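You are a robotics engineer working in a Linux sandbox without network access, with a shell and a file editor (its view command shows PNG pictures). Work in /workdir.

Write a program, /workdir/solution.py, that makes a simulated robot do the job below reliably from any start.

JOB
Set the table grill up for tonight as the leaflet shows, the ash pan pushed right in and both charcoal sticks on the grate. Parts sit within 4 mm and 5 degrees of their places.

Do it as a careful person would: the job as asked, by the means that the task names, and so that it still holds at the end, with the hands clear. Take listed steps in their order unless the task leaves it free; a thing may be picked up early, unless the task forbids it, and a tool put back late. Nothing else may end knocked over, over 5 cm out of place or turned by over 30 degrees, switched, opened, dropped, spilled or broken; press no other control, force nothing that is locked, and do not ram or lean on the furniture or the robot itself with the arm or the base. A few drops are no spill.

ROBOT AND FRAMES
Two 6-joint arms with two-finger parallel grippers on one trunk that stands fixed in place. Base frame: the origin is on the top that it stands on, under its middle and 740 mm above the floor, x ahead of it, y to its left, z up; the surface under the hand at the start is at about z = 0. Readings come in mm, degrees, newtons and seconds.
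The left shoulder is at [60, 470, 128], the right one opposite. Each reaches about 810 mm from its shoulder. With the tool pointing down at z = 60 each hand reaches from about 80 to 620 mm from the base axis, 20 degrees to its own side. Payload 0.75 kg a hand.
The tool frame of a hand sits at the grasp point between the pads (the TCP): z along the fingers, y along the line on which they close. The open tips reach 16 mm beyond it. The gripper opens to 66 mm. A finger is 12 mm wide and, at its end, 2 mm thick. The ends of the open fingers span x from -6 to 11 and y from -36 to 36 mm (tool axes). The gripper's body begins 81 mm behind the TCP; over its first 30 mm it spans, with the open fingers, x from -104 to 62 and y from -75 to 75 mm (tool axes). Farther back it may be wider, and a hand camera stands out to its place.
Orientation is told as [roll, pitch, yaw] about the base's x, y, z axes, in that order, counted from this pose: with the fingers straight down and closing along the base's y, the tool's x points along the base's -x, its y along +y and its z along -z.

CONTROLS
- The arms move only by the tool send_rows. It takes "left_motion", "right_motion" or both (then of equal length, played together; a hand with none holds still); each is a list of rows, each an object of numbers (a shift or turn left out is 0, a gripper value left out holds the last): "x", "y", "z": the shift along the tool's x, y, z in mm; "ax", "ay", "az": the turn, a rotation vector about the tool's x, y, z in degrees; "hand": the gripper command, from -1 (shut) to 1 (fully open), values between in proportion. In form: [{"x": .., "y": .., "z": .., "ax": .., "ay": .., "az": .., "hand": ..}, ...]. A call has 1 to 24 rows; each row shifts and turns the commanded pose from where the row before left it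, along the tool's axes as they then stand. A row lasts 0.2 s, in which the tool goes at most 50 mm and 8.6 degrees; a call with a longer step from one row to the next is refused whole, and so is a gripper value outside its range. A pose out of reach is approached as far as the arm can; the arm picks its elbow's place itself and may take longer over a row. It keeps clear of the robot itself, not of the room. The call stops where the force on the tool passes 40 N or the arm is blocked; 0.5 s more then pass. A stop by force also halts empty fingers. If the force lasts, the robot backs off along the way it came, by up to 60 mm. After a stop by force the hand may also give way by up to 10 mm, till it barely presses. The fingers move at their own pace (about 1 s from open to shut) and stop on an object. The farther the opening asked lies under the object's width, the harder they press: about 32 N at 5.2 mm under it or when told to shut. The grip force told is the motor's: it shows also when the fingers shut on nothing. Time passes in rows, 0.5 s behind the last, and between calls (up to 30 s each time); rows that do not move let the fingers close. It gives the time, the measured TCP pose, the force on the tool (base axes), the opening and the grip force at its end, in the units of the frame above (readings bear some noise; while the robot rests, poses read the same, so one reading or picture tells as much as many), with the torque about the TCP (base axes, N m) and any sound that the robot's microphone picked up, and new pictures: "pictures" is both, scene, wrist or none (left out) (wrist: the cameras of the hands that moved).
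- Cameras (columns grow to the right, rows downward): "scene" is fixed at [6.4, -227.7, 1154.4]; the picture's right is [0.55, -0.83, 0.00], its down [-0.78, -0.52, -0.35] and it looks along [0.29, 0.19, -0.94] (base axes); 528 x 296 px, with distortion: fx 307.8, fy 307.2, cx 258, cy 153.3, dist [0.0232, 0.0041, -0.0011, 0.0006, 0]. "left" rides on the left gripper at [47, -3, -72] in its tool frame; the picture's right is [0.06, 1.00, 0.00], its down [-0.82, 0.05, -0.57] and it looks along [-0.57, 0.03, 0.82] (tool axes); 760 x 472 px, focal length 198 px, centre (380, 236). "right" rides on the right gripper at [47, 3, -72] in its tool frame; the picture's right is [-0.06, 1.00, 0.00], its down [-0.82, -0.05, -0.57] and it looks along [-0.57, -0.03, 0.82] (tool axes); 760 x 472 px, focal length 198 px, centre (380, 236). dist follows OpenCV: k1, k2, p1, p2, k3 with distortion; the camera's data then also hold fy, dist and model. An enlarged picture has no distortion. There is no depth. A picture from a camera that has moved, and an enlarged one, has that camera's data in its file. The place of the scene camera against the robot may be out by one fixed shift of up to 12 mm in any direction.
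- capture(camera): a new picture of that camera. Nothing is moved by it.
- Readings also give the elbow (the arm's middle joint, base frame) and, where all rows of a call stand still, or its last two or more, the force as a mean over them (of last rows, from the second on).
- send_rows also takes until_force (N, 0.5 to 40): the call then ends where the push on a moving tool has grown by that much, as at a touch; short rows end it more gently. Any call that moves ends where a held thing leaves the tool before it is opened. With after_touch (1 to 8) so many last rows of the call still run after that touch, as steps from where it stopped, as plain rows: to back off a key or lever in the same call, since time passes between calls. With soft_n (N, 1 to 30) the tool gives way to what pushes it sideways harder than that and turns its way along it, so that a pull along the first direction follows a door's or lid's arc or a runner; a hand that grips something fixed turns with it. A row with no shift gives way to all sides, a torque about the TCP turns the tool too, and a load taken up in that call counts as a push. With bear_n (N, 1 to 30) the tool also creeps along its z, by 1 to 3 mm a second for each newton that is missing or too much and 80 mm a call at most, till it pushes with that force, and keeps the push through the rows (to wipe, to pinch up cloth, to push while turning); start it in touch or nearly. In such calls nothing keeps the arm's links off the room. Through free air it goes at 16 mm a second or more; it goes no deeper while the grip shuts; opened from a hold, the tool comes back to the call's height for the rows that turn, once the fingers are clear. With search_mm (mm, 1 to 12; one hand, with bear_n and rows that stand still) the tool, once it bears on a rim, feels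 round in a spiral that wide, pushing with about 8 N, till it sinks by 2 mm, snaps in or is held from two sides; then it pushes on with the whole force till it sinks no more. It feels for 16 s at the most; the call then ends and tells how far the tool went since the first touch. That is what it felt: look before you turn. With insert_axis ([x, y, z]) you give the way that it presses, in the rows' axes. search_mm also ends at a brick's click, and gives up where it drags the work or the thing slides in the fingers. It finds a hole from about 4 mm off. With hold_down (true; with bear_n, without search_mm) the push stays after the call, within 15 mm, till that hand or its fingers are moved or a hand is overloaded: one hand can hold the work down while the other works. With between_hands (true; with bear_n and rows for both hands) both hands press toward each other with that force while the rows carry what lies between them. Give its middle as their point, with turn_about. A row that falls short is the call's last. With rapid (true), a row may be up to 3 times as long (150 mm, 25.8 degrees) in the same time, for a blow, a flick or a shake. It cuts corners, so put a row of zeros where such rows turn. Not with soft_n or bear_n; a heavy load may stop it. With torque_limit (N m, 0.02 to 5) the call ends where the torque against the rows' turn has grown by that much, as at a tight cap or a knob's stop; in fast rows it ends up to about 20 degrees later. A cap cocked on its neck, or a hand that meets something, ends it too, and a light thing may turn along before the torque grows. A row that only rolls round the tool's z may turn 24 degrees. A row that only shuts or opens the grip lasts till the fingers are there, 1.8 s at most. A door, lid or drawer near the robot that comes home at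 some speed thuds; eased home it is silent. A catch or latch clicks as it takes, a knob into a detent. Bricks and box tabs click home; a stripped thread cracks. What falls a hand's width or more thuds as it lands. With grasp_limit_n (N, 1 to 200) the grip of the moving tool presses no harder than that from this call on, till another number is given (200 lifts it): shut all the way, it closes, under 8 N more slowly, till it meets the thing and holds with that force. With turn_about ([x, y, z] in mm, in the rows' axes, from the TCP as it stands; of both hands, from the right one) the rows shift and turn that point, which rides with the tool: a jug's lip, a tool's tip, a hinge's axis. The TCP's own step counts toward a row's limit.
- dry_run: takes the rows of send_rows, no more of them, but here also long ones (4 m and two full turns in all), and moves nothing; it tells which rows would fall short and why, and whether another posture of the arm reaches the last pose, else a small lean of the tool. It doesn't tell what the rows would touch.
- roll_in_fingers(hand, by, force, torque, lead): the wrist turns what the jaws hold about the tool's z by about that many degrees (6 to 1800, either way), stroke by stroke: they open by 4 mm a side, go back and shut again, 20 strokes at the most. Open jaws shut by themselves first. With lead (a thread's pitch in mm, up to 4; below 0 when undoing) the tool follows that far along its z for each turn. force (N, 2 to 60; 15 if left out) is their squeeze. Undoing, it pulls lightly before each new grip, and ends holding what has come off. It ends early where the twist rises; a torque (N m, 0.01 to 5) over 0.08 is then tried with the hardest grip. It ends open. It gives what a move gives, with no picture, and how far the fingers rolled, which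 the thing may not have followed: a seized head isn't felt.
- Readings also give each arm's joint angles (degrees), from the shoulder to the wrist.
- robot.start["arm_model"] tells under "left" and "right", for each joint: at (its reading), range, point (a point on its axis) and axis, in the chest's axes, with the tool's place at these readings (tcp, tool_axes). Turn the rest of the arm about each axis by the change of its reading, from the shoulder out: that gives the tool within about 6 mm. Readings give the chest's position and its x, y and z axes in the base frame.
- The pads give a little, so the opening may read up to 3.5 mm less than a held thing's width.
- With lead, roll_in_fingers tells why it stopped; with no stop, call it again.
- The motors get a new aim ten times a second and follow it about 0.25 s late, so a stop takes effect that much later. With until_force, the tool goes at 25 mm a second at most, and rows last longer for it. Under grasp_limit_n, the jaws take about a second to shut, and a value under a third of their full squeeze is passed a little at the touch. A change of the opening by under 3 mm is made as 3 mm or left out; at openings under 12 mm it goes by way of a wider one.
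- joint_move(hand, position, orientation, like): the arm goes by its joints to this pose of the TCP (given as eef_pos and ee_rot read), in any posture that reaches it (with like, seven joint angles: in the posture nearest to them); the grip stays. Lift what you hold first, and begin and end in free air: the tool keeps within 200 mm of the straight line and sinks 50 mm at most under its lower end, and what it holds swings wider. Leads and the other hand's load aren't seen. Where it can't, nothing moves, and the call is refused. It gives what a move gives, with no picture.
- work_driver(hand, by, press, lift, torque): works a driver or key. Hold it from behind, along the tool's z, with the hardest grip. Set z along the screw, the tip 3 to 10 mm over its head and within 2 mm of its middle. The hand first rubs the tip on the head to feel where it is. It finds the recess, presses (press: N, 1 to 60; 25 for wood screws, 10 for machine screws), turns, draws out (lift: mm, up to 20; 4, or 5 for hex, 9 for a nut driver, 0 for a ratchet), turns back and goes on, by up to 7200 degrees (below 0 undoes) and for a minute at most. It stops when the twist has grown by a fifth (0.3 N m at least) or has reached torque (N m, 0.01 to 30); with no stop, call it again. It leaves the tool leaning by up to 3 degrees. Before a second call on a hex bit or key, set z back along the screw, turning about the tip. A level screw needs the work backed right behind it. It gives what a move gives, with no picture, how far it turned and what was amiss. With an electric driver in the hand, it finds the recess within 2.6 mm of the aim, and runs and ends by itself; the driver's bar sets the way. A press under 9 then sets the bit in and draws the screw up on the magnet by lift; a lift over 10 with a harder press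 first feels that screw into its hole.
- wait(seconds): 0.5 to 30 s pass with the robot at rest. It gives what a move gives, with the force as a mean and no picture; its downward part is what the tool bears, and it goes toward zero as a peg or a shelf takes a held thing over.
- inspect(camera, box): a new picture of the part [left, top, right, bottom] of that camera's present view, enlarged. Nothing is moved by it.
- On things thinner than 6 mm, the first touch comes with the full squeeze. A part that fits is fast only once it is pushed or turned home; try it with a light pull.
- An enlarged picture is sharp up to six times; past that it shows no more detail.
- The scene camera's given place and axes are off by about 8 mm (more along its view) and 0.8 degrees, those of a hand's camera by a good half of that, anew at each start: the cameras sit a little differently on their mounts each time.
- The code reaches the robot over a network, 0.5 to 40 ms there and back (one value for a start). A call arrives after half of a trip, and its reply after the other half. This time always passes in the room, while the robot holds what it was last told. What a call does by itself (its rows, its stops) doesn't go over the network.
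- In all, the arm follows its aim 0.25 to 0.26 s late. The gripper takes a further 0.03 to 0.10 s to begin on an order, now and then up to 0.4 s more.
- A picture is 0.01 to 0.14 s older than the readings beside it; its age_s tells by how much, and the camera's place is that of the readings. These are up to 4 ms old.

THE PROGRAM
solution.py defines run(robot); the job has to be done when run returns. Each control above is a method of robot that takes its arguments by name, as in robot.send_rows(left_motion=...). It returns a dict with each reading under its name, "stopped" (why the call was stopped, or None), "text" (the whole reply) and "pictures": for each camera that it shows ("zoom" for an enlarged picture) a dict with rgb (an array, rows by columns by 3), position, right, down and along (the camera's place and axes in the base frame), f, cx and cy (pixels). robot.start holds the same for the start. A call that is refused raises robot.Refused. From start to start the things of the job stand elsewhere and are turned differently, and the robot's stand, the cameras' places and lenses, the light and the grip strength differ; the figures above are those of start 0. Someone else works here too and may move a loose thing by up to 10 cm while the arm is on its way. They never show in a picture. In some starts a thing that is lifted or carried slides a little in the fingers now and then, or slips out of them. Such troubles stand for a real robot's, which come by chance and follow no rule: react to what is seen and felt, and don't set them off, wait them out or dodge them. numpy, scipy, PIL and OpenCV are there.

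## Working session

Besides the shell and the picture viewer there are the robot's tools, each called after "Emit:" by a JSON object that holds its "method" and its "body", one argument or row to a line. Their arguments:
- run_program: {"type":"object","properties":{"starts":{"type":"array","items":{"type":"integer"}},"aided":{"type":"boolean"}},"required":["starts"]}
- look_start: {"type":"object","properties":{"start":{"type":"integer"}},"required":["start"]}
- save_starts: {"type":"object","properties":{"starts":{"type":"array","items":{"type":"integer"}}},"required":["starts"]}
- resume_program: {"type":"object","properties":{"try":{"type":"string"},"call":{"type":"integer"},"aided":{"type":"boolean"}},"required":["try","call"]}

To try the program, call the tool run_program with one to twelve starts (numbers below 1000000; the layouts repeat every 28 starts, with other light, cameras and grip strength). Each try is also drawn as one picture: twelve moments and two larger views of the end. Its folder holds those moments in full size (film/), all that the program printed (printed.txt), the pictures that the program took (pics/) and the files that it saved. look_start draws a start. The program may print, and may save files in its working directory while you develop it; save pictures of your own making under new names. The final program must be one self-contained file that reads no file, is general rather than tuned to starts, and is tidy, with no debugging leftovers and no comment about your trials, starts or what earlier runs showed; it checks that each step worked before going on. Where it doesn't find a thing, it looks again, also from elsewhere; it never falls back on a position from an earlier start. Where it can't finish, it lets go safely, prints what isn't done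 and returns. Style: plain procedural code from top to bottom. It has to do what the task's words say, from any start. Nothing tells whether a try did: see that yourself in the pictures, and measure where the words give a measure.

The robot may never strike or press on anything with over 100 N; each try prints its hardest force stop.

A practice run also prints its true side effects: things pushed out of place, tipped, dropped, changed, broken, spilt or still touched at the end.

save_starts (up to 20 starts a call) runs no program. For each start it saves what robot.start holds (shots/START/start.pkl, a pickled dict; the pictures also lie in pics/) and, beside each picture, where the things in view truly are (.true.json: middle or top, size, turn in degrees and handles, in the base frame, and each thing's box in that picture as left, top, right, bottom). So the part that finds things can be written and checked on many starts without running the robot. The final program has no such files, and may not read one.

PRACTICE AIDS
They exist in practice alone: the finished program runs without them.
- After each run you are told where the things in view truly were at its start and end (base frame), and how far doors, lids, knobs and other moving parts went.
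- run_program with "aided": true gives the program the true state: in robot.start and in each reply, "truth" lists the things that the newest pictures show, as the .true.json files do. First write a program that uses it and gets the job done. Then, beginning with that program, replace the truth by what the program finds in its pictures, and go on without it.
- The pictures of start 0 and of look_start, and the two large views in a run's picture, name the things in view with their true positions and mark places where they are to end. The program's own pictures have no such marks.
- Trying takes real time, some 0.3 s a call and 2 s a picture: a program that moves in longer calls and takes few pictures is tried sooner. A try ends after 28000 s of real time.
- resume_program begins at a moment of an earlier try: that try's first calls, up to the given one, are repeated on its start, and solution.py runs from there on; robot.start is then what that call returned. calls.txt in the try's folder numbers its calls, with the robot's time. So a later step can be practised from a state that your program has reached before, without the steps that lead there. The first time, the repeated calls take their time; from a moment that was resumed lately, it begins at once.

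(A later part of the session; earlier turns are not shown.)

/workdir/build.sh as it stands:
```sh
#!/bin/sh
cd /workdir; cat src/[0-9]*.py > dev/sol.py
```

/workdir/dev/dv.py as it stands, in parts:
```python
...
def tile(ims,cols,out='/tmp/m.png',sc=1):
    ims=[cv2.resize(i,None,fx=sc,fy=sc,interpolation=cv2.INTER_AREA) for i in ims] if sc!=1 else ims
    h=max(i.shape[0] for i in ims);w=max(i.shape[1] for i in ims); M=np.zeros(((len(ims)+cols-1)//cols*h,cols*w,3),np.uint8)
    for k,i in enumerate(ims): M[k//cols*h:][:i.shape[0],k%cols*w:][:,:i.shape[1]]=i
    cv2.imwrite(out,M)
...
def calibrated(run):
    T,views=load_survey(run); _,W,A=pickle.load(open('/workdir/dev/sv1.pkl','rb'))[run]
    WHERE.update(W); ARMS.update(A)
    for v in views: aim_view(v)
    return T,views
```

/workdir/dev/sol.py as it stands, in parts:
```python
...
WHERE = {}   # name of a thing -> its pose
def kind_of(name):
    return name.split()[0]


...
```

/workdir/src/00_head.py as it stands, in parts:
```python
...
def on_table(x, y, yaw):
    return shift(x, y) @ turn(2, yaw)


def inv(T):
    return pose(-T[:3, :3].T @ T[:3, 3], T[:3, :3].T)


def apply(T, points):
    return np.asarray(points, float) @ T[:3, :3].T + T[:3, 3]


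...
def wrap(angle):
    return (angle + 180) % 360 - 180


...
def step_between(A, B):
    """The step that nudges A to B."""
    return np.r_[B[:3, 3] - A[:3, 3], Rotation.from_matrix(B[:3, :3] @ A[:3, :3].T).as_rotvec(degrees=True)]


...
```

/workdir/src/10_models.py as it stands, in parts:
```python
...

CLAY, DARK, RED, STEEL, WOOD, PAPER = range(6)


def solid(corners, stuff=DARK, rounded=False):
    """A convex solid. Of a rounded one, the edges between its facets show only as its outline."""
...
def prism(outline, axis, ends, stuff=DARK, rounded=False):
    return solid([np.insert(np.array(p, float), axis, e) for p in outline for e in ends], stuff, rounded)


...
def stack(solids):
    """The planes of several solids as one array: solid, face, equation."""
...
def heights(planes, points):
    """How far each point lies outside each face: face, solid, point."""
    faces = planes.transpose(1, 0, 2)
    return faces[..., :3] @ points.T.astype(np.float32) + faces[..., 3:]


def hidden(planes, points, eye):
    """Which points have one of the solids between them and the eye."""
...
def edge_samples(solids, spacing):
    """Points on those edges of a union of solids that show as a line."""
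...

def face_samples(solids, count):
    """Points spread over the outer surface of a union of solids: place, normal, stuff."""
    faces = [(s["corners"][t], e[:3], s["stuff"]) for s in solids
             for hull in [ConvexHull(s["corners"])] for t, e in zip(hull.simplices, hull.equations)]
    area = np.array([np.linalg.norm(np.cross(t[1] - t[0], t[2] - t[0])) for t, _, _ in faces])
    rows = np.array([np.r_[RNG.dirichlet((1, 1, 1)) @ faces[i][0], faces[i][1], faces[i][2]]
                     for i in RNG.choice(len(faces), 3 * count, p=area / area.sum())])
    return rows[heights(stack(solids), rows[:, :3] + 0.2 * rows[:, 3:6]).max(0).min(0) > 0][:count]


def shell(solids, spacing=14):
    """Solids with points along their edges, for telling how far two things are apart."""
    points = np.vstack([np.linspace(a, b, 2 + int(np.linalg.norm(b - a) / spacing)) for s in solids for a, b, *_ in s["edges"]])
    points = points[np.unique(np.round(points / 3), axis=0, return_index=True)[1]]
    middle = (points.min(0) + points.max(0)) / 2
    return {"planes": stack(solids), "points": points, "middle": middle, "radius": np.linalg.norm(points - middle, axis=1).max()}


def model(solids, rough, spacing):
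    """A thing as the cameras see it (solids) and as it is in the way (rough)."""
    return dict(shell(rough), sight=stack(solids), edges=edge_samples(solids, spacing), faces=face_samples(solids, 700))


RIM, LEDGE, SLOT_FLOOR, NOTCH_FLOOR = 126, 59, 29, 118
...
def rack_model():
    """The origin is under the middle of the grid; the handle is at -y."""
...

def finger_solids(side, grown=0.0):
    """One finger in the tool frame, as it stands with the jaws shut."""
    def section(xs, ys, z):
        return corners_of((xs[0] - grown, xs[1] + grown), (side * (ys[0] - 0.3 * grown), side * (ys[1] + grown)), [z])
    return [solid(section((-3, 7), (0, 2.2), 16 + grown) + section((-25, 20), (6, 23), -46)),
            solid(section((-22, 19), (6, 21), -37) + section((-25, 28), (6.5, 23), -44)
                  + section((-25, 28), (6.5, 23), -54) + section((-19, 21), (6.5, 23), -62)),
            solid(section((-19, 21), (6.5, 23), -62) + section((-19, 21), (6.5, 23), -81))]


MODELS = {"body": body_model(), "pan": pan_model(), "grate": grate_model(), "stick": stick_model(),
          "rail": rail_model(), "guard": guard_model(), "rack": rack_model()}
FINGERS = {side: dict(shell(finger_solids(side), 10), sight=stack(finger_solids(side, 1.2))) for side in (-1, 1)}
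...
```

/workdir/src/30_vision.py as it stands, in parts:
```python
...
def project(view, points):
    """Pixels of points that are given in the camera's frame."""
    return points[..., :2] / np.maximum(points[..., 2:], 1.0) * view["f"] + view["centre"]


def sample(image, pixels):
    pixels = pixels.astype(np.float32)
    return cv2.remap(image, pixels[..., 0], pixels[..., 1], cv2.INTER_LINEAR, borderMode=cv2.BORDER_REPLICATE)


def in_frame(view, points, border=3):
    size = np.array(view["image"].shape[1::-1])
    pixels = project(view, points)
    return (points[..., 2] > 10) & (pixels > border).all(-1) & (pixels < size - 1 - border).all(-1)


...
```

View /tmp/m.png

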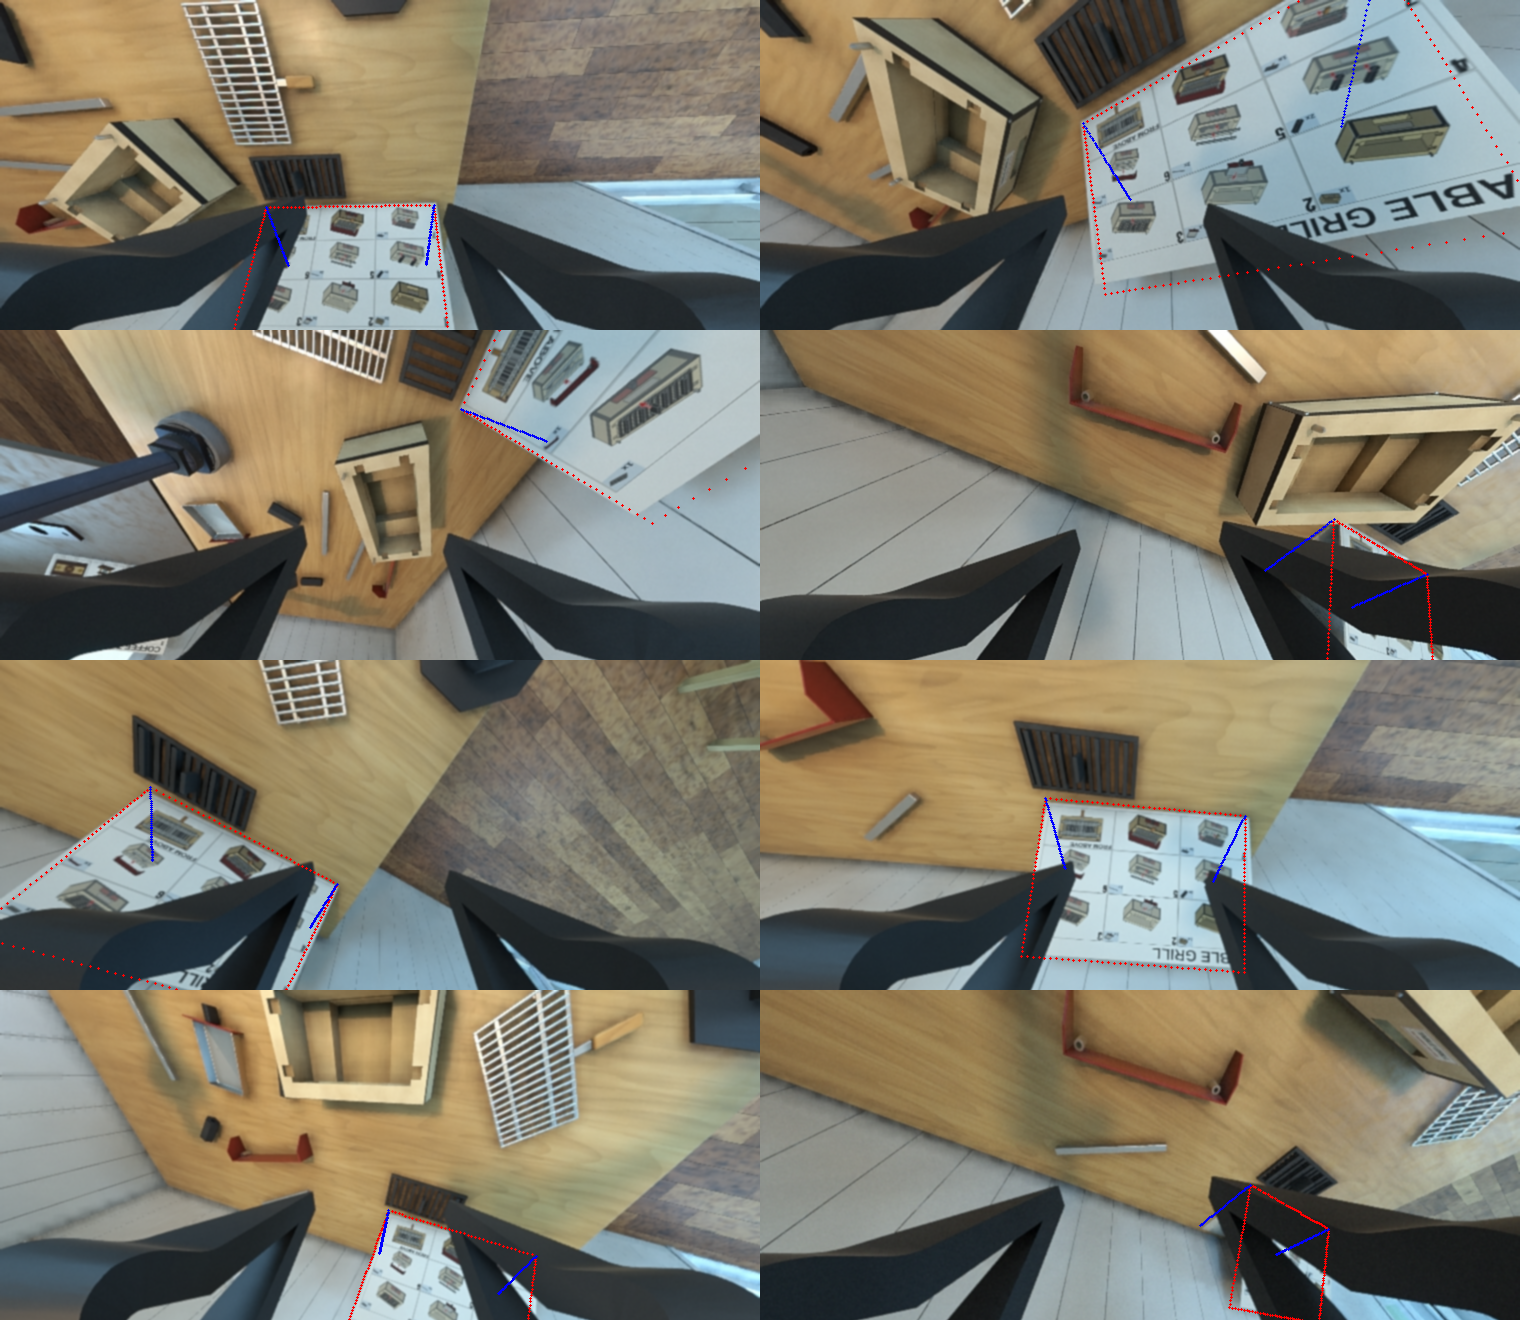

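```bash
cd /workdir && python3 - <<'E'
s=open('src/10_models.py').read()
s=s.replace('''    return dict(shell(rough), sight=stack(solids), edges=edge_samples(solids, spacing), faces=face_samples(solids, 700))''',
'''    return dict(shell(rough), sight=stack(solids), stuffs=np.array([s["stuff"] for s in solids]), edges=edge_samples(solids, spacing))''')
a=s.index('def face_samples'); b=s.index('def shell')
s=s[:a]+s[b:]
s=s.replace('''def finger_solids''','''def leaflet_model():
    """The sheet leans back on its stand and faces -y."""
    sheet = [prism([(-96.5, 0), (89, 265), (90, 264), (-95, 0)], 0, (-210, 210), PAPER)]
    return model(sheet, [prism([(-96.5, 0), (89, 265), (96.5, 0)], 0, (-210, 210))], 12)


def finger_solids''')
s=s.replace('''"rack": rack_model()}''','''"rack": rack_model(), "leaflet": leaflet_model()}''')
s=s.replace('''CLAY, DARK, RED, STEEL, WOOD, PAPER = range(6)
''','''CLAY, DARK, RED, STEEL, WOOD, PAPER = range(6)
TINTS = np.array([(0.3, 0.37, 0.47), (-1.1, -0.95, -0.6), (-0.45, -1.05, -1.0), (-0.05, 0.12, 0.47),
                  (0.05, 0.05, 0.05), (-0.05, 0.2, 0.65)], np.float32)   # log of each stuff's colour over the table's
''')
open('src/10_models.py','w').write(s)
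E
cat > src/35_search.py <<'E'
# ---------------------------------------------------------------- searching the table for a thing

CELL = 2.0
LEVELS = {"body": RIM, "pan": 18, "grate": 10, "stick": 18, "rail": 10, "guard": 30, "rack": 16, "leaflet": 20}
TURNS = {"body": 180, "grate": 180, "stick": 180, "rail": 180}


def grid_over(area, level, cell):
    xs, ys = np.arange(area[0], area[1], cell) + cell / 2, np.arange(area[2], area[3], cell) + cell / 2
    return np.stack(np.broadcast_arrays(xs[None], ys[:, None], level), -1).astype(np.float32)


def unscreened(view, points):
    seen = in_frame(view, apply(inv(view["camera"]), points))
    for planes, place in view["screens"]:
        if seen.any():
            seen[seen] = ~hidden(planes, apply(inv(place), points[seen]), apply(inv(place), view["camera"][:3, 3]))
    return seen


def tints(view):
    """The picture's colours as logs over the colour of the table's wood."""
    if "tints" not in view:
        logs = np.log(view["image"] + 4)
        table = grid_over((0, 650, -650, 550), 0, 12).reshape(-1, 3)
        shown = sample(logs, project(view, apply(inv(view["camera"]), table[unscreened(view, table)]))[None])[0]
        shown = shown[(shown[:, 0] - shown[:, 1] < 0.45) & (shown[:, 0] - shown[:, 2] > 0.3)]
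        view["tints"] = logs - (np.median(shown, 0) if len(shown) > 20 else np.log([168, 139, 94])).astype(np.float32)
    return view["tints"]


def traits(plan):
    """Of tints seen from above: how dark, pale grey and red each place is, and which way a line runs there."""
    def above(value, limit, width):
        return np.clip(0.5 + (value - limit) / width, 0, 1)
    red, green, blue = cv2.split(plan)
    grey, bright = above(blue - red, 0.27, 0.25), above((red + green + blue) / 3, -0.42, 0.35)
    dx, dy = cv2.Sobel(plan, -1, 1, 0) / 8, cv2.Sobel(plan, -1, 0, 1) / 8
    xx, xy, yy = (cv2.transform(a * b, np.ones((1, 3))) for a, b in ((dx, dx), (dx, dy), (dy, dy)))
    found = [grey * (1 - bright), grey * bright, above(red - green, 0.22, 0.25), (xx - yy) / (xx + yy + 0.01), 2 * xy / (xx + yy + 0.01)]
    return np.dstack([cv2.GaussianBlur(cv2.resize(trait, None, fx=0.5, fy=0.5, interpolation=cv2.INTER_AREA), (0, 0), 1.0) for trait in found])


def table_map(views, area, level):
    """The traits of the table at a level, merged over the views, and how well each place is seen."""
    points, coarse = grid_over(area, level, CELL), grid_over(area, level, 6 * CELL)
    total, weights = 0, 0
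    for view in views:
        merged = traits(sample(tints(view), project(view, apply(inv(view["camera"]), points))))
        ray = view["camera"][:3, 3] - coarse
        weight = ray[..., 2] ** 2 / (ray ** 2).sum(-1) ** 2 * 4e5 * unscreened(view, coarse.reshape(-1, 3)).reshape(coarse.shape[:2])
        weight = cv2.resize(cv2.erode(weight, np.ones((3, 3))), merged.shape[1::-1]).astype(np.float32)
        total, weights = total + merged * weight[..., None], weights + weight
    return total / (weights[..., None] + 0.03), weights


def top_view(thing, rest, level):
    """The tints of a resting thing as seen from above, and its outline."""
    reach = 4 * CELL * np.ceil((np.linalg.norm(apply(rest, thing["points"])[:, :2], axis=1).max() + 20) / (4 * CELL)) + CELL
    ground = grid_over((-reach, reach, -reach, reach), 0, CELL / 2)
    points = apply(inv(rest), ground.reshape(-1, 3))
    tops = np.zeros((len(thing["sight"]), len(points)), np.float32)
    for top, planes in zip(tops, thing["sight"]):
        rate = (planes[:, :3] @ rest[2, :3])[:, None]
        cut = -heights(planes[None], points)[:, 0] / np.where(np.abs(rate) < 1e-6, 1e-6, rate)
        upper, lower = np.where(rate > -1e-6, cut, 1e3).min(0), np.where(rate <= -1e-6, cut, -1e3).max(0)
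        top[:] = upper * (upper > lower) * (upper < level + 45)
    covered = tops.max(0) > 0
    shade = 0.006 * np.clip(level - tops.max(0), 0, 60)
    plan = ((TINTS[thing["stuffs"][tops.argmax(0)]] - shade[:, None]) * covered[:, None]).reshape(ground.shape)
    outline = cv2.dilate(covered.reshape(ground.shape[:2]).astype(np.float32), cv2.getStructuringElement(cv2.MORPH_ELLIPSE, (25, 25)))
    return cv2.resize(np.dstack([plan, outline]).astype(np.float32), None, fx=0.5, fy=0.5, interpolation=cv2.INTER_AREA)


def proposals(kind, table, area, rest, level, count):
    """The poses at which a thing's top view agrees best with a table map, with their agreement."""
    plan = top_view(MODELS[kind], rest, level)
    worth = np.array([1, 1, 1.5, 1, 1] if kind != "body" else [0.3, 0.3, 0.3, 1, 1], np.float32)
    table = table * worth
    layers, energy, scores = cv2.split(table), (table ** 2).sum(2), []
    yaws = np.arange(0, TURNS.get(kind, 360), 10 if kind == "stick" else 4)
    for yaw in yaws:
        turned = cv2.warpAffine(plan, cv2.getRotationMatrix2D(((len(plan) - 1) / 2,) * 2, -float(yaw), 1), plan.shape[:2])
        wanted = traits(np.ascontiguousarray(turned[..., :3])) * worth
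        window = cv2.resize(turned[..., 3], wanted.shape[:2], interpolation=cv2.INTER_AREA)
        agreement = sum(cv2.filter2D(layer, -1, wish, borderType=cv2.BORDER_CONSTANT)
                        for layer, wish in zip(layers, cv2.split(wanted)) if np.abs(wish).max() > 0.05)
        own = (wanted ** 2).sum()
        scores.append(agreement / np.sqrt(own * (cv2.filter2D(energy, -1, window, borderType=cv2.BORDER_CONSTANT) + 0.15 * own)))
    scores, places, found = np.array(scores), grid_over(area, 0, 2 * CELL), []
    for _ in range(count):
        k, row, column = np.unravel_index(scores.argmax(), scores.shape)
        found.append((scores[k, row, column], on_table(*places[row, column, :2], yaws[k]) @ rest))
        alike = np.abs(wrap((yaws - yaws[k]) * 360 / TURNS.get(kind, 360))) < 60
        near = np.linalg.norm(places - places[row, column], axis=2) < 22
        scores[alike[:, None, None] & near] = -1
    return found


E
./build.sh; cd dev; cat > sv3.py <<'E'
from dv import *
R=pickle.load(open('sv1.pkl','rb')); AREA=(-150,786,-720,768); ims=[]
def miss(kind,P,Q):
    d=step_between(P,Q); m=TURNS.get(kind,360); return np.hypot(*d[:2]),abs(wrap(d[5]*360/m))*m/360
for run in R:
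    T,views=calibrated(run); t0=time.time()
    for v in views: v['screens']=v['screens']+[(MODELS['body']['planes'],WHERE['body'])]
    maps={}
    for kind in ('leaflet','pan','grate','stick','rail','guard','rack'):
        L=LEVELS[kind]
        if L not in maps: maps[L]=table_map(views,AREA,L)[0]
        P=proposals(kind,maps[L],AREA,np.eye(4),L,6)
        print(run[-2:],'%-7s'%kind,' '.join('%.2f%s'%(s,'*(%d,%d)'%m if m[0]<14 and m[1]<12 else '') for s,Q in P for m in [min(miss(kind,T[n],Q) for n in T if kind_of(n)==kind)]),'%.1fs'%(time.time()-t0))
        if kind=='leaflet':
            for v in views: v['screens']=v['screens']+[(MODELS['leaflet']['planes'],T['leaflet'])]
    m=maps[18]; ims.append(np.clip(np.dstack([m[...,0]+m[...,1],m[...,1]+np.hypot(m[...,3],m[...,4])*.5,m[...,2]+m[...,1]])*255,0,255).astype('u1').transpose(1,0,2)[::-1,::-1].copy())
tile(ims,4)
E
python3 sv3.py
```

```text
28 leaflet 0.85 0.85 0.85 0.85 0.85 0.85 2.4s
28 pan     0.87*(5,1) 0.84 0.83 0.83 0.81 0.81 4.7s
28 grate   0.87*(3,1) 0.80 0.80 0.75 0.72 0.67 6.0s
28 stick   0.89*(4,4) 0.85*(9,4) 0.73 0.73 0.73 0.72 6.4s
28 rail    0.92*(7,1) 0.90*(8,1) 0.86 0.85 0.84 0.82 7.3s
28 guard   0.58 0.54*(5,3) 0.53 0.52 0.52 0.50 9.8s
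28 rack    0.88*(4,0) 0.86 0.80 0.80 0.80 0.79 11.9s
29 leaflet 0.81 0.80 0.80 0.80 0.80 0.80 2.3s
29 pan     0.89*(4,1) 0.85 0.82 0.82 0.82 0.82 4.6s
29 grate   0.84*(5,1) 0.76 0.75 0.71 0.71 0.63 5.8s
29 stick   0.89*(2,1) 0.87*(0,1) 0.74 0.71 0.71 0.71 6.2s
29 rail    0.91*(1,0) 0.88*(2,1) 0.86 0.85 0.82 0.82 7.0s
29 guard   0.55*(6,1) 0.52 0.52 0.49 0.47 0.47 9.5s
29 rack    0.85*(1,1) 0.83 0.80 0.79 0.78 0.78 11.6s
33 leaflet 0.83 0.82 0.82 0.82 0.82 0.82 2.3s
33 pan     0.88*(4,1) 0.85 0.83 0.82 0.82 0.82 5.1s
33 grate   0.90*(6,2) 0.82 0.82 0.77 0.77 0.68 6.8s
33 stick   0.88*(8,2) 0.88*(9,2) 0.71 0.71 0.70 0.69 7.2s
33 rail    0.92*(8,1) 0.90*(9,0) 0.85 0.84 0.84 0.84 8.3s
33 guard   0.59*(7,2) 0.53 0.52 0.51 0.51 0.50 11.1s
33 rack    0.88*(6,2) 0.86 0.81 0.81 0.81 0.80 13.5s
36 leaflet 0.82 0.82 0.82 0.81 0.81 0.81 2.5s
36 pan     0.87*(9,1) 0.84 0.84 0.84 0.84 0.83 5.0s
36 grate   0.88*(8,1) 0.81 0.80 0.77 0.75 0.69 6.4s
36 stick   0.89*(5,4) 0.88*(3,2) 0.73 0.72 0.72 0.71 6.8s
36 rail    0.90*(4,0) 0.88*(7,0) 0.85 0.82 0.82 0.81 7.7s
36 guard   0.65*(2,0) 0.56 0.56 0.55 0.53 0.52 10.6s
36 rack    0.90*(7,1) 0.89 0.83 0.83 0.82 0.81 12.9s
38 leaflet 0.82 0.82 0.82 0.82 0.82 0.82 2.3s
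38 pan     0.88*(2,1) 0.85 0.84 0.82 0.82 0.82 4.7s
38 grate   0.88*(4,0) 0.81 0.79 0.76 0.72 0.68 6.0s
38 stick   0.85*(3,2) 0.85*(3,5) 0.72 0.72 0.72 0.71 6.5s
38 rail    0.91*(4,1) 0.88*(4,0) 0.84 0.83 0.83 0.80 7.3s
38 guard   0.60*(8,1) 0.57 0.52 0.52 0.52 0.50 10.0s
38 rack    0.85*(3,1) 0.84 0.78 0.77 0.76 0.76 12.2s
39 leaflet 0.82*(11,2) 0.81 0.80 0.80 0.79 0.79 2.3s
39 pan     0.88*(6,1) 0.86 0.83 0.83 0.82 0.82 4.8s
39 grate   0.90*(3,1) 0.82 0.82 0.77 0.77 0.70 6.1s
39 stick   0.87*(5,5) 0.86*(4,2) 0.71 0.70 0.70 0.69 6.6s
39 rail    0.90*(6,0) 0.89*(10,1) 0.83 0.83 0.83 0.83 7.4s
39 guard   0.55*(10,1) 0.55 0.52 0.48 0.48 0.48 10.0s
39 rack    0.89*(1,1) 0.87 0.82 0.82 0.82 0.81 12.5s
52 leaflet 0.81 0.81 0.81*(12,2) 0.80 0.80 0.80 2.8s
52 pan     0.89*(9,0) 0.86 0.83 0.82 0.82 0.82 5.3s
52 grate   0.89*(2,0) 0.81 0.80 0.76 0.75 0.67 6.8s
52 stick   0.87*(5,5) 0.86*(11,2) 0.72 0.71 0.70 0.70 7.2s
52 rail    0.91*(10,0) 0.90*(4,1) 0.86 0.85 0.84 0.84 8.1s
52 guard   0.63*(7,0) 0.56 0.54 0.54 0.52 0.51 10.8s
52 rack    0.84*(4,2) 0.82 0.77 0.77 0.77 0.77 13.1s
```

View /tmp/m.png

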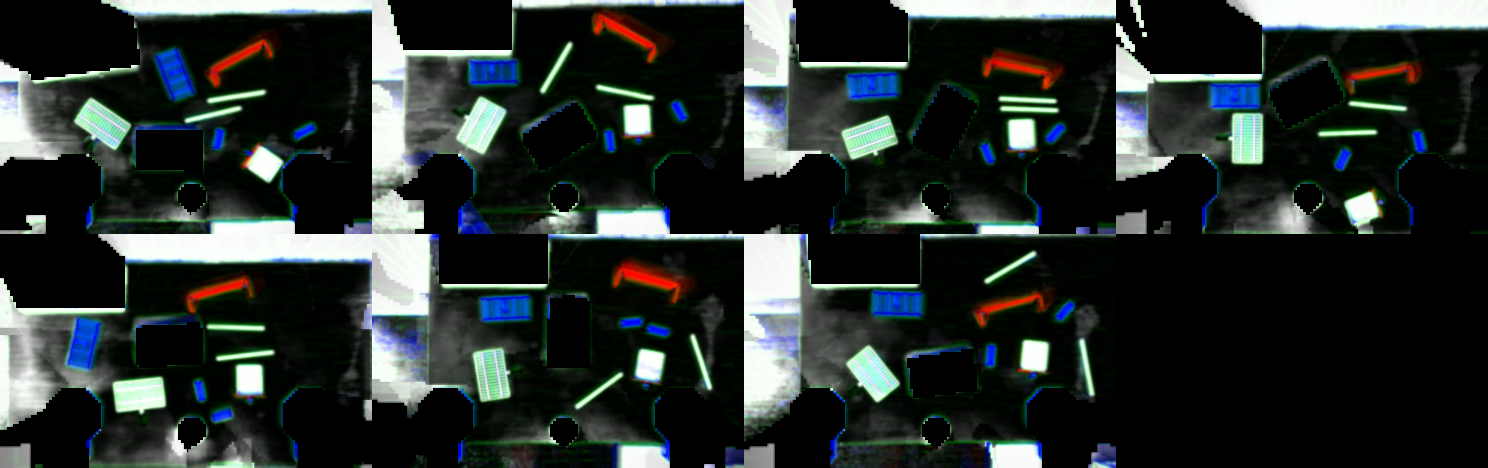

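```bash
cd /workdir && cat build.sh && wc -l src/* && cat src/00_head.py src/10_models.py
```

```text
#!/bin/sh
cd /workdir; cat src/[0-9]*.py > dev/sol.py
  101 src/00_head.py
  205 src/10_models.py
   61 src/20_arm.py
  170 src/30_vision.py
   99 src/35_search.py
  130 src/40_room.py
  112 src/50_motion.py
   76 src/60_look.py
  954 total
"""Sets the table grill up: ash pan, fire grate, charcoal, rails, wind guard, rack.

All lengths are in mm and all angles in degrees. A pose is a 4 x 4 matrix in the base frame.
Every part has a model whose edges are fitted to the hand cameras' pictures; the hands are
guided by those fits, since the motors' readings alone are too coarse for the parts' clearances.
"""
import itertools

import cv2
import numpy as np
from scipy.optimize import least_squares
from scipy.spatial import ConvexHull
from scipy.spatial.transform import Rotation

RNG = np.random.default_rng(0)


class Trouble(Exception):
    """A step did not work; the caller looks again and tries anew."""


# ---------------------------------------------------------------- poses

def pose(position=(0, 0, 0), rotation=None):
    T = np.eye(4)
    T[:3, 3] = position
    if rotation is not None:
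        T[:3, :3] = rotation
    return T


def shift(x=0.0, y=0.0, z=0.0):
    return pose((x, y, z))


def turn(axis, angle):
    """A turn about the x (0), y (1) or z (2) axis."""
    c, s = np.cos(np.radians(angle)), np.sin(np.radians(angle))
    i, j = (axis + 1) % 3, (axis + 2) % 3
    T = np.eye(4)
    T[i, i], T[i, j], T[j, i], T[j, j] = c, -s, s, c
    return T


def on_table(x, y, yaw):
    return shift(x, y) @ turn(2, yaw)


def inv(T):
    return pose(-T[:3, :3].T @ T[:3, 3], T[:3, :3].T)


def apply(T, points):
    return np.asarray(points, float) @ T[:3, :3].T + T[:3, 3]


def yaw_of(T):
    return np.degrees(np.arctan2(T[1, 0], T[0, 0]))


def tilt_of(T):
    return np.degrees(np.arccos(np.clip(T[2, 2], -1, 1)))


def flat(T):
    return on_table(T[0, 3], T[1, 3], yaw_of(T))


def wrap(angle):
    return (angle + 180) % 360 - 180


def unit(v):
    return v / np.maximum(np.linalg.norm(v, axis=-1, keepdims=True), 1e-9)


def nudge(T, step):
    """T shifted by step[:3] and turned about its own origin by step[3:] (base axes)."""
    return pose(T[:3, 3] + step[:3], Rotation.from_rotvec(step[3:], degrees=True).as_matrix() @ T[:3, :3])


def step_between(A, B):
    """The step that nudges A to B."""
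    return np.r_[B[:3, 3] - A[:3, 3], Rotation.from_matrix(B[:3, :3] @ A[:3, :3].T).as_rotvec(degrees=True)]


def apart(A, B):
    """Distance and angle between two poses."""
    step = step_between(A, B)
    return np.linalg.norm(step[:3]), np.linalg.norm(step[3:])


def spread(T, shifts, turns, about=None):
    """Covariance of a step of T, for given deviations along and about the axes of the pose `about`."""
    about = pose(T[:3, 3]) if about is None else about
    J = np.zeros((6, 6))
    J[:3, :3] = J[3:, 3:] = about[:3, :3]
    J[:3, 3:] = np.radians(np.cross(about[:3, :3].T, T[:3, 3] - about[:3, 3]).T)
    return J @ np.diag(np.r_[np.ones(3) * shifts, np.ones(3) * turns] ** 2) @ J.T


# ---------------------------------------------------------------- models of the things

CLAY, DARK, RED, STEEL, WOOD, PAPER = range(6)
TINTS = np.array([(0.3, 0.37, 0.47), (-1.1, -0.95, -0.6), (-0.45, -1.05, -1.0), (-0.05, 0.12, 0.47),
                  (0.05, 0.05, 0.05), (-0.05, 0.2, 0.65)], np.float32)   # log of each stuff's colour over the table's


def solid(corners, stuff=DARK, rounded=False):
    """A convex solid. Of a rounded one, the edges between its facets show only as its outline."""
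    corners = np.array(corners, float)
    planes = []
    for plane in ConvexHull(corners).equations:
        if all(np.abs(plane - other).max() > 1e-4 for other in planes):
            planes.append(plane)
    planes = np.array(planes)
    touching = np.abs(corners @ planes[:, :3].T + planes[:, 3]) < 1e-3
    edges = []
    for a, b in itertools.combinations(range(len(planes)), 2):
        ends = corners[touching[:, a] & touching[:, b]]
        if len(ends) == 2:
            edges.append((ends[0], ends[1], planes[a, :3], planes[b, :3], rounded and planes[a, :3] @ planes[b, :3] > 0.6))
    return {"corners": corners, "planes": planes, "edges": edges, "stuff": stuff}


def corners_of(xs, ys, zs):
    return list(itertools.product(xs, ys, zs))


def box(xs, ys, zs, stuff=DARK):
    return solid(corners_of(xs, ys, zs), stuff)


def prism(outline, axis, ends, stuff=DARK, rounded=False):
    return solid([np.insert(np.array(p, float), axis, e) for p in outline for e in ends], stuff, rounded)


def rod(middle, radius, axis, ends, stuff=STEEL, facets=12):
    a = (np.arange(facets) + 0.5) * 2 * np.pi / facets
    return prism(np.c_[np.cos(a), np.sin(a)] * radius + middle, axis, ends, stuff, True)


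def stack(solids):
    """The planes of several solids as one array: solid, face, equation."""
    planes = np.zeros((len(solids), max(len(s["planes"]) for s in solids), 4), np.float32)
    planes[:, :, 3] = -1e4
    for i, s in enumerate(solids):
        planes[i, :len(s["planes"])] = s["planes"]
    return planes


def heights(planes, points):
    """How far each point lies outside each face: face, solid, point."""
    faces = planes.transpose(1, 0, 2)
    return faces[..., :3] @ points.T.astype(np.float32) + faces[..., 3:]


def hidden(planes, points, eye):
    """Which points have one of the solids between them and the eye."""
    near = heights(planes, points) + 0.05
    rate = heights(planes, eye[None]) + 0.05 - near
    with np.errstate(divide="ignore", invalid="ignore"):
        cut = -near / np.where(np.abs(rate) < 1e-6, 1e-6, rate)
    enter = np.where(rate <= -1e-6, cut, 0.002).max(0)
    leave = np.where(rate > -1e-6, cut, 1).min(0)
    return (np.minimum(leave, 1) > np.maximum(enter, 0.002)).any(0)


def edge_samples(solids, spacing):
    """Points on those edges of a union of solids that show as a line."""
    rows = []
    for s in solids:
        for a, b, n1, n2, soft in s["edges"]:
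            length = np.linalg.norm(b - a)
            count = max(round(length / spacing), int(length > 1.5))
            rows += [np.r_[a + (b - a) * (k + 0.5) / count, (b - a) / length, n1, n2, soft, s["stuff"]] for k in range(count)]
    rows = np.array(rows)
    planes, stuff = stack(solids), np.array([s["stuff"] for s in solids])
    u, v = rows[:, 6:9], np.cross(rows[:, 3:6], rows[:, 6:9])
    around = []
    for a in np.radians(np.arange(8) * 45 + 22.5):
        within = heights(planes, rows[:, :3] + 0.15 * (np.cos(a) * u + np.sin(a) * v)).max(0) < 0
        around.append(np.where(within, stuff[:, None], -1).max(0))
    around = np.array(around)
    filled = (around >= 0).sum(0)
    square = np.abs((rows[:, 6:9] * rows[:, 9:12]).sum(1)) < 0.1
    seam = (filled == 4) & square & (np.where(around < 0, 99, around).min(0) == around.max(0))
    rows = rows[(filled < 8) & ~seam]
    return rows[np.sort(np.unique(np.round(np.c_[rows[:, :3], np.abs(rows[:, 3:6])]), axis=0, return_index=True)[1])]


def shell(solids, spacing=14):
    """Solids with points along their edges, for telling how far two things are apart."""
    points = np.vstack([np.linspace(a, b, 2 + int(np.linalg.norm(b - a) / spacing)) for s in solids for a, b, *_ in s["edges"]])
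    points = points[np.unique(np.round(points / 3), axis=0, return_index=True)[1]]
    middle = (points.min(0) + points.max(0)) / 2
    return {"planes": stack(solids), "points": points, "middle": middle, "radius": np.linalg.norm(points - middle, axis=1).max()}


def model(solids, rough, spacing):
    """A thing as the cameras see it (solids) and as it is in the way (rough)."""
    return dict(shell(rough), sight=stack(solids), stuffs=np.array([s["stuff"] for s in solids]), edges=edge_samples(solids, spacing))


RIM, LEDGE, SLOT_FLOOR, NOTCH_FLOOR = 126, 59, 29, 118


def body_model():
    """The slot is in the -y wall, the pins stand on the +y wall."""
    rough = [box((-125, 125), (53, 75), (8, RIM), CLAY), box((-125, 125), (-75, -53), (LEDGE, RIM), CLAY),
             box((-125, 125), (-75, 53), (8, SLOT_FLOOR), CLAY)]
    fine = [box((-45, 45), (-75.3, -75), (71.5, 106), PAPER)]
    for s in (-1, 1):
        rough += [box((53 * s, 125 * s), (-75, 53), (SLOT_FLOOR, LEDGE), CLAY),
                  box((103 * s, 125 * s), (-53, 53), (LEDGE, NOTCH_FLOOR), CLAY),
                  box((117.3 * s, 125 * s), (-53, 53), (NOTCH_FLOOR, RIM), CLAY),
                  rod((108 * s, 64), 3, 2, (RIM, RIM + 15), facets=8)]
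        rough += [box((103 * s, 117.3 * s), ys, (NOTCH_FLOOR, RIM), CLAY) for ys in ((-53, -45), (-29, 29), (45, 53))]
        fine += [box((110.9 * s, 125 * s), ys, (23, 109)) for ys in ((-75.5, -75), (75, 75.5))]
        for zs in ((8, 23), (109, RIM - 0.3)):
            fine += [box((-125.5, 125.5), (75 * s, 75.5 * s), zs), box((125 * s, 125.5 * s), (-75, 75), zs)]
    return model(rough + fine, rough, 7)


def pan_model():
    """The knob is at -y; the front plate's back is at y = -45.5."""
    front = [box((-60, 60), (-48.5, -45.5), (0, 33.6), RED), box((-6.9, 6.9), (-75.5, -48.5), (5.3, 28.4))]

    def wall(low, high):
        return solid(corners_of(*low, [0]) + corners_of(*high, [22.3]), STEEL)
    tray = [box((-47, 47), (-42.6, 71.1), (0, 1), STEEL), wall(((-47.8, 47.8), (71.1, 71.9)), ((-50.3, 50.3), (73, 73.8))),
            wall(((-47.8, 47.8), (-43.4, -42.6)), ((-50.3, 50.3), (-45.5, -44.7)))]
    tray += [wall(((47 * s, 47.8 * s), (-42.6, 71.1)), ((49.5 * s, 50.3 * s), (-44.7, 73))) for s in (-1, 1)]
    return model(front + tray, front + [box((-50, 50), (-45.5, 74), (0, 22.3))], 4)


def grate_model():
    """Bars along y, a tab in the middle, and ribs that make a bed for a stick at x = -56 and x = 56."""
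    raised = [box((-3.9, 3.9), (-19.8, 19.8), (7.4, 39))] + [box((x - 3.9, x + 3.9), (-42, 42), (7.4, 15.6)) for x in (-80, -32, 32, 80)]
    bars = [box((x - 3.9, x + 3.9), (-42.4, 42.4), (0, 7.4)) for x in range(-96, 97, 16)]
    frame = [box((-99.9, 99.9), (42.4 * s, 50 * s), (0, 7.4)) for s in (-1, 1)]
    return model(raised + bars + frame, raised + [box((-100, 100), (-50, 50), (0, 8))], 7)


def stick_model():
    """A hexagonal stick along y."""
    a = np.radians(np.arange(6) * 60)
    stick = [prism(np.c_[18 * np.cos(a), 15.6 + 18 * np.sin(a)], 1, (-40, 40))]
    return model(stick, stick, 2.5)


def rail_model():
    rail = [box((-116, 116), (-7, 7), (0, 14), STEEL)]
    made = model(rail, rail, 4)
    ends = edge_samples(rail, 1.5)
    made["edges"] = np.vstack([made["edges"][np.abs(made["edges"][:, 3]) > 0.5], ends[np.abs(ends[:, 3]) < 0.5]])
    return made


def guard_model():
    """The long wall is at +y, the sleeves stand at y = 20.5."""
    walls = [box((-123.4, 123.4), (27.2, 30), (0, 60), RED)]
    for s in (-1, 1):
        walls += [prism([(27.2, 0), (27.2, 60), (1.5, 60), (-29.3, 30.5), (-29.3, 0)], 0, (120.6 * s, 123.4 * s), RED),
                  rod((108 * s, 20.6), 6.6, 2, (0, 30))]
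    return model(walls, walls, 4)


def rack_model():
    """The origin is under the middle of the grid; the handle is at -y."""
    handle = [box((-8, 8), (-125.3, -77), (8.5, 24.3), WOOD), box((-5, 5), (-77, -57.5), (14.3, 17.2), STEEL)]
    grid = [rod((x, 17), 1.5, 1, (-57, 57), facets=8) for x in range(-96, 97, 12)]
    feet = []
    for s in (-1, 1):
        grid += [box((-97.5, 97.5), (53.7 * s, 57.5 * s), (13, 16.2), STEEL), box((-97, 97), (23.5 * s, 28.6 * s), (13, 16.2), STEEL)]
        feet += [box((90 * s, 98 * s), (20 * t, 28 * t), (0, 13)) for t in (-1, 1)]
    return model(handle + grid, handle + feet + [box((-97.5, 97.5), (-57.5, 57.5), (15.5, 18.5))], 7)


def leaflet_model():
    """The sheet leans back on its stand and faces -y."""
    sheet = [prism([(-96.5, 0), (89, 265), (90, 264), (-95, 0)], 0, (-210, 210), PAPER)]
    return model(sheet, [prism([(-96.5, 0), (89, 265), (96.5, 0)], 0, (-210, 210))], 12)


def finger_solids(side, grown=0.0):
    """One finger in the tool frame, as it stands with the jaws shut."""
    def section(xs, ys, z):
        return corners_of((xs[0] - grown, xs[1] + grown), (side * (ys[0] - 0.3 * grown), side * (ys[1] + grown)), [z])
    return [solid(section((-3, 7), (0, 2.2), 16 + grown) + section((-25, 20), (6, 23), -46)),
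            solid(section((-22, 19), (6, 21), -37) + section((-25, 28), (6.5, 23), -44)
                  + section((-25, 28), (6.5, 23), -54) + section((-19, 21), (6.5, 23), -62)),
            solid(section((-19, 21), (6.5, 23), -62) + section((-19, 21), (6.5, 23), -81))]


MODELS = {"body": body_model(), "pan": pan_model(), "grate": grate_model(), "stick": stick_model(),
          "rail": rail_model(), "guard": guard_model(), "rack": rack_model(), "leaflet": leaflet_model()}
FINGERS = {side: dict(shell(finger_solids(side), 10), sight=stack(finger_solids(side, 1.2))) for side in (-1, 1)}
PALM = shell([box((-30, 26), (-75, 75), (-104, -81)), box((26, 62), (-12, 12), (-90, -68)),
              box((-32, 28), (-28, 28), (-225, -104)), box((-108, -32), (-23, 23), (-135, -94))], 22)
UPPER_LINK = shell([box((-25, 25), (-35, 35), (90, 270)), box((-25, 85), (-38, 38), (270, 335))], 45)
FORE_LINK = shell([box((-28, 28), (-35, 35), (0, 300))], 35)
ARM_BASE = shell([rod((0, 0), 108, 2, (0, 22), facets=8), rod((0, 0), 70, 2, (22, 165), facets=8), box((-210, 0), (-45, 45), (0, 70))], 40)
STAND = shell([rod((0, 0), 50, 2, (0, 110), facets=8), solid(corners_of((-28, 28), (-28, 28), [100]) + corners_of((-250, 10), (-45, 45), [900]))], 45)
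```

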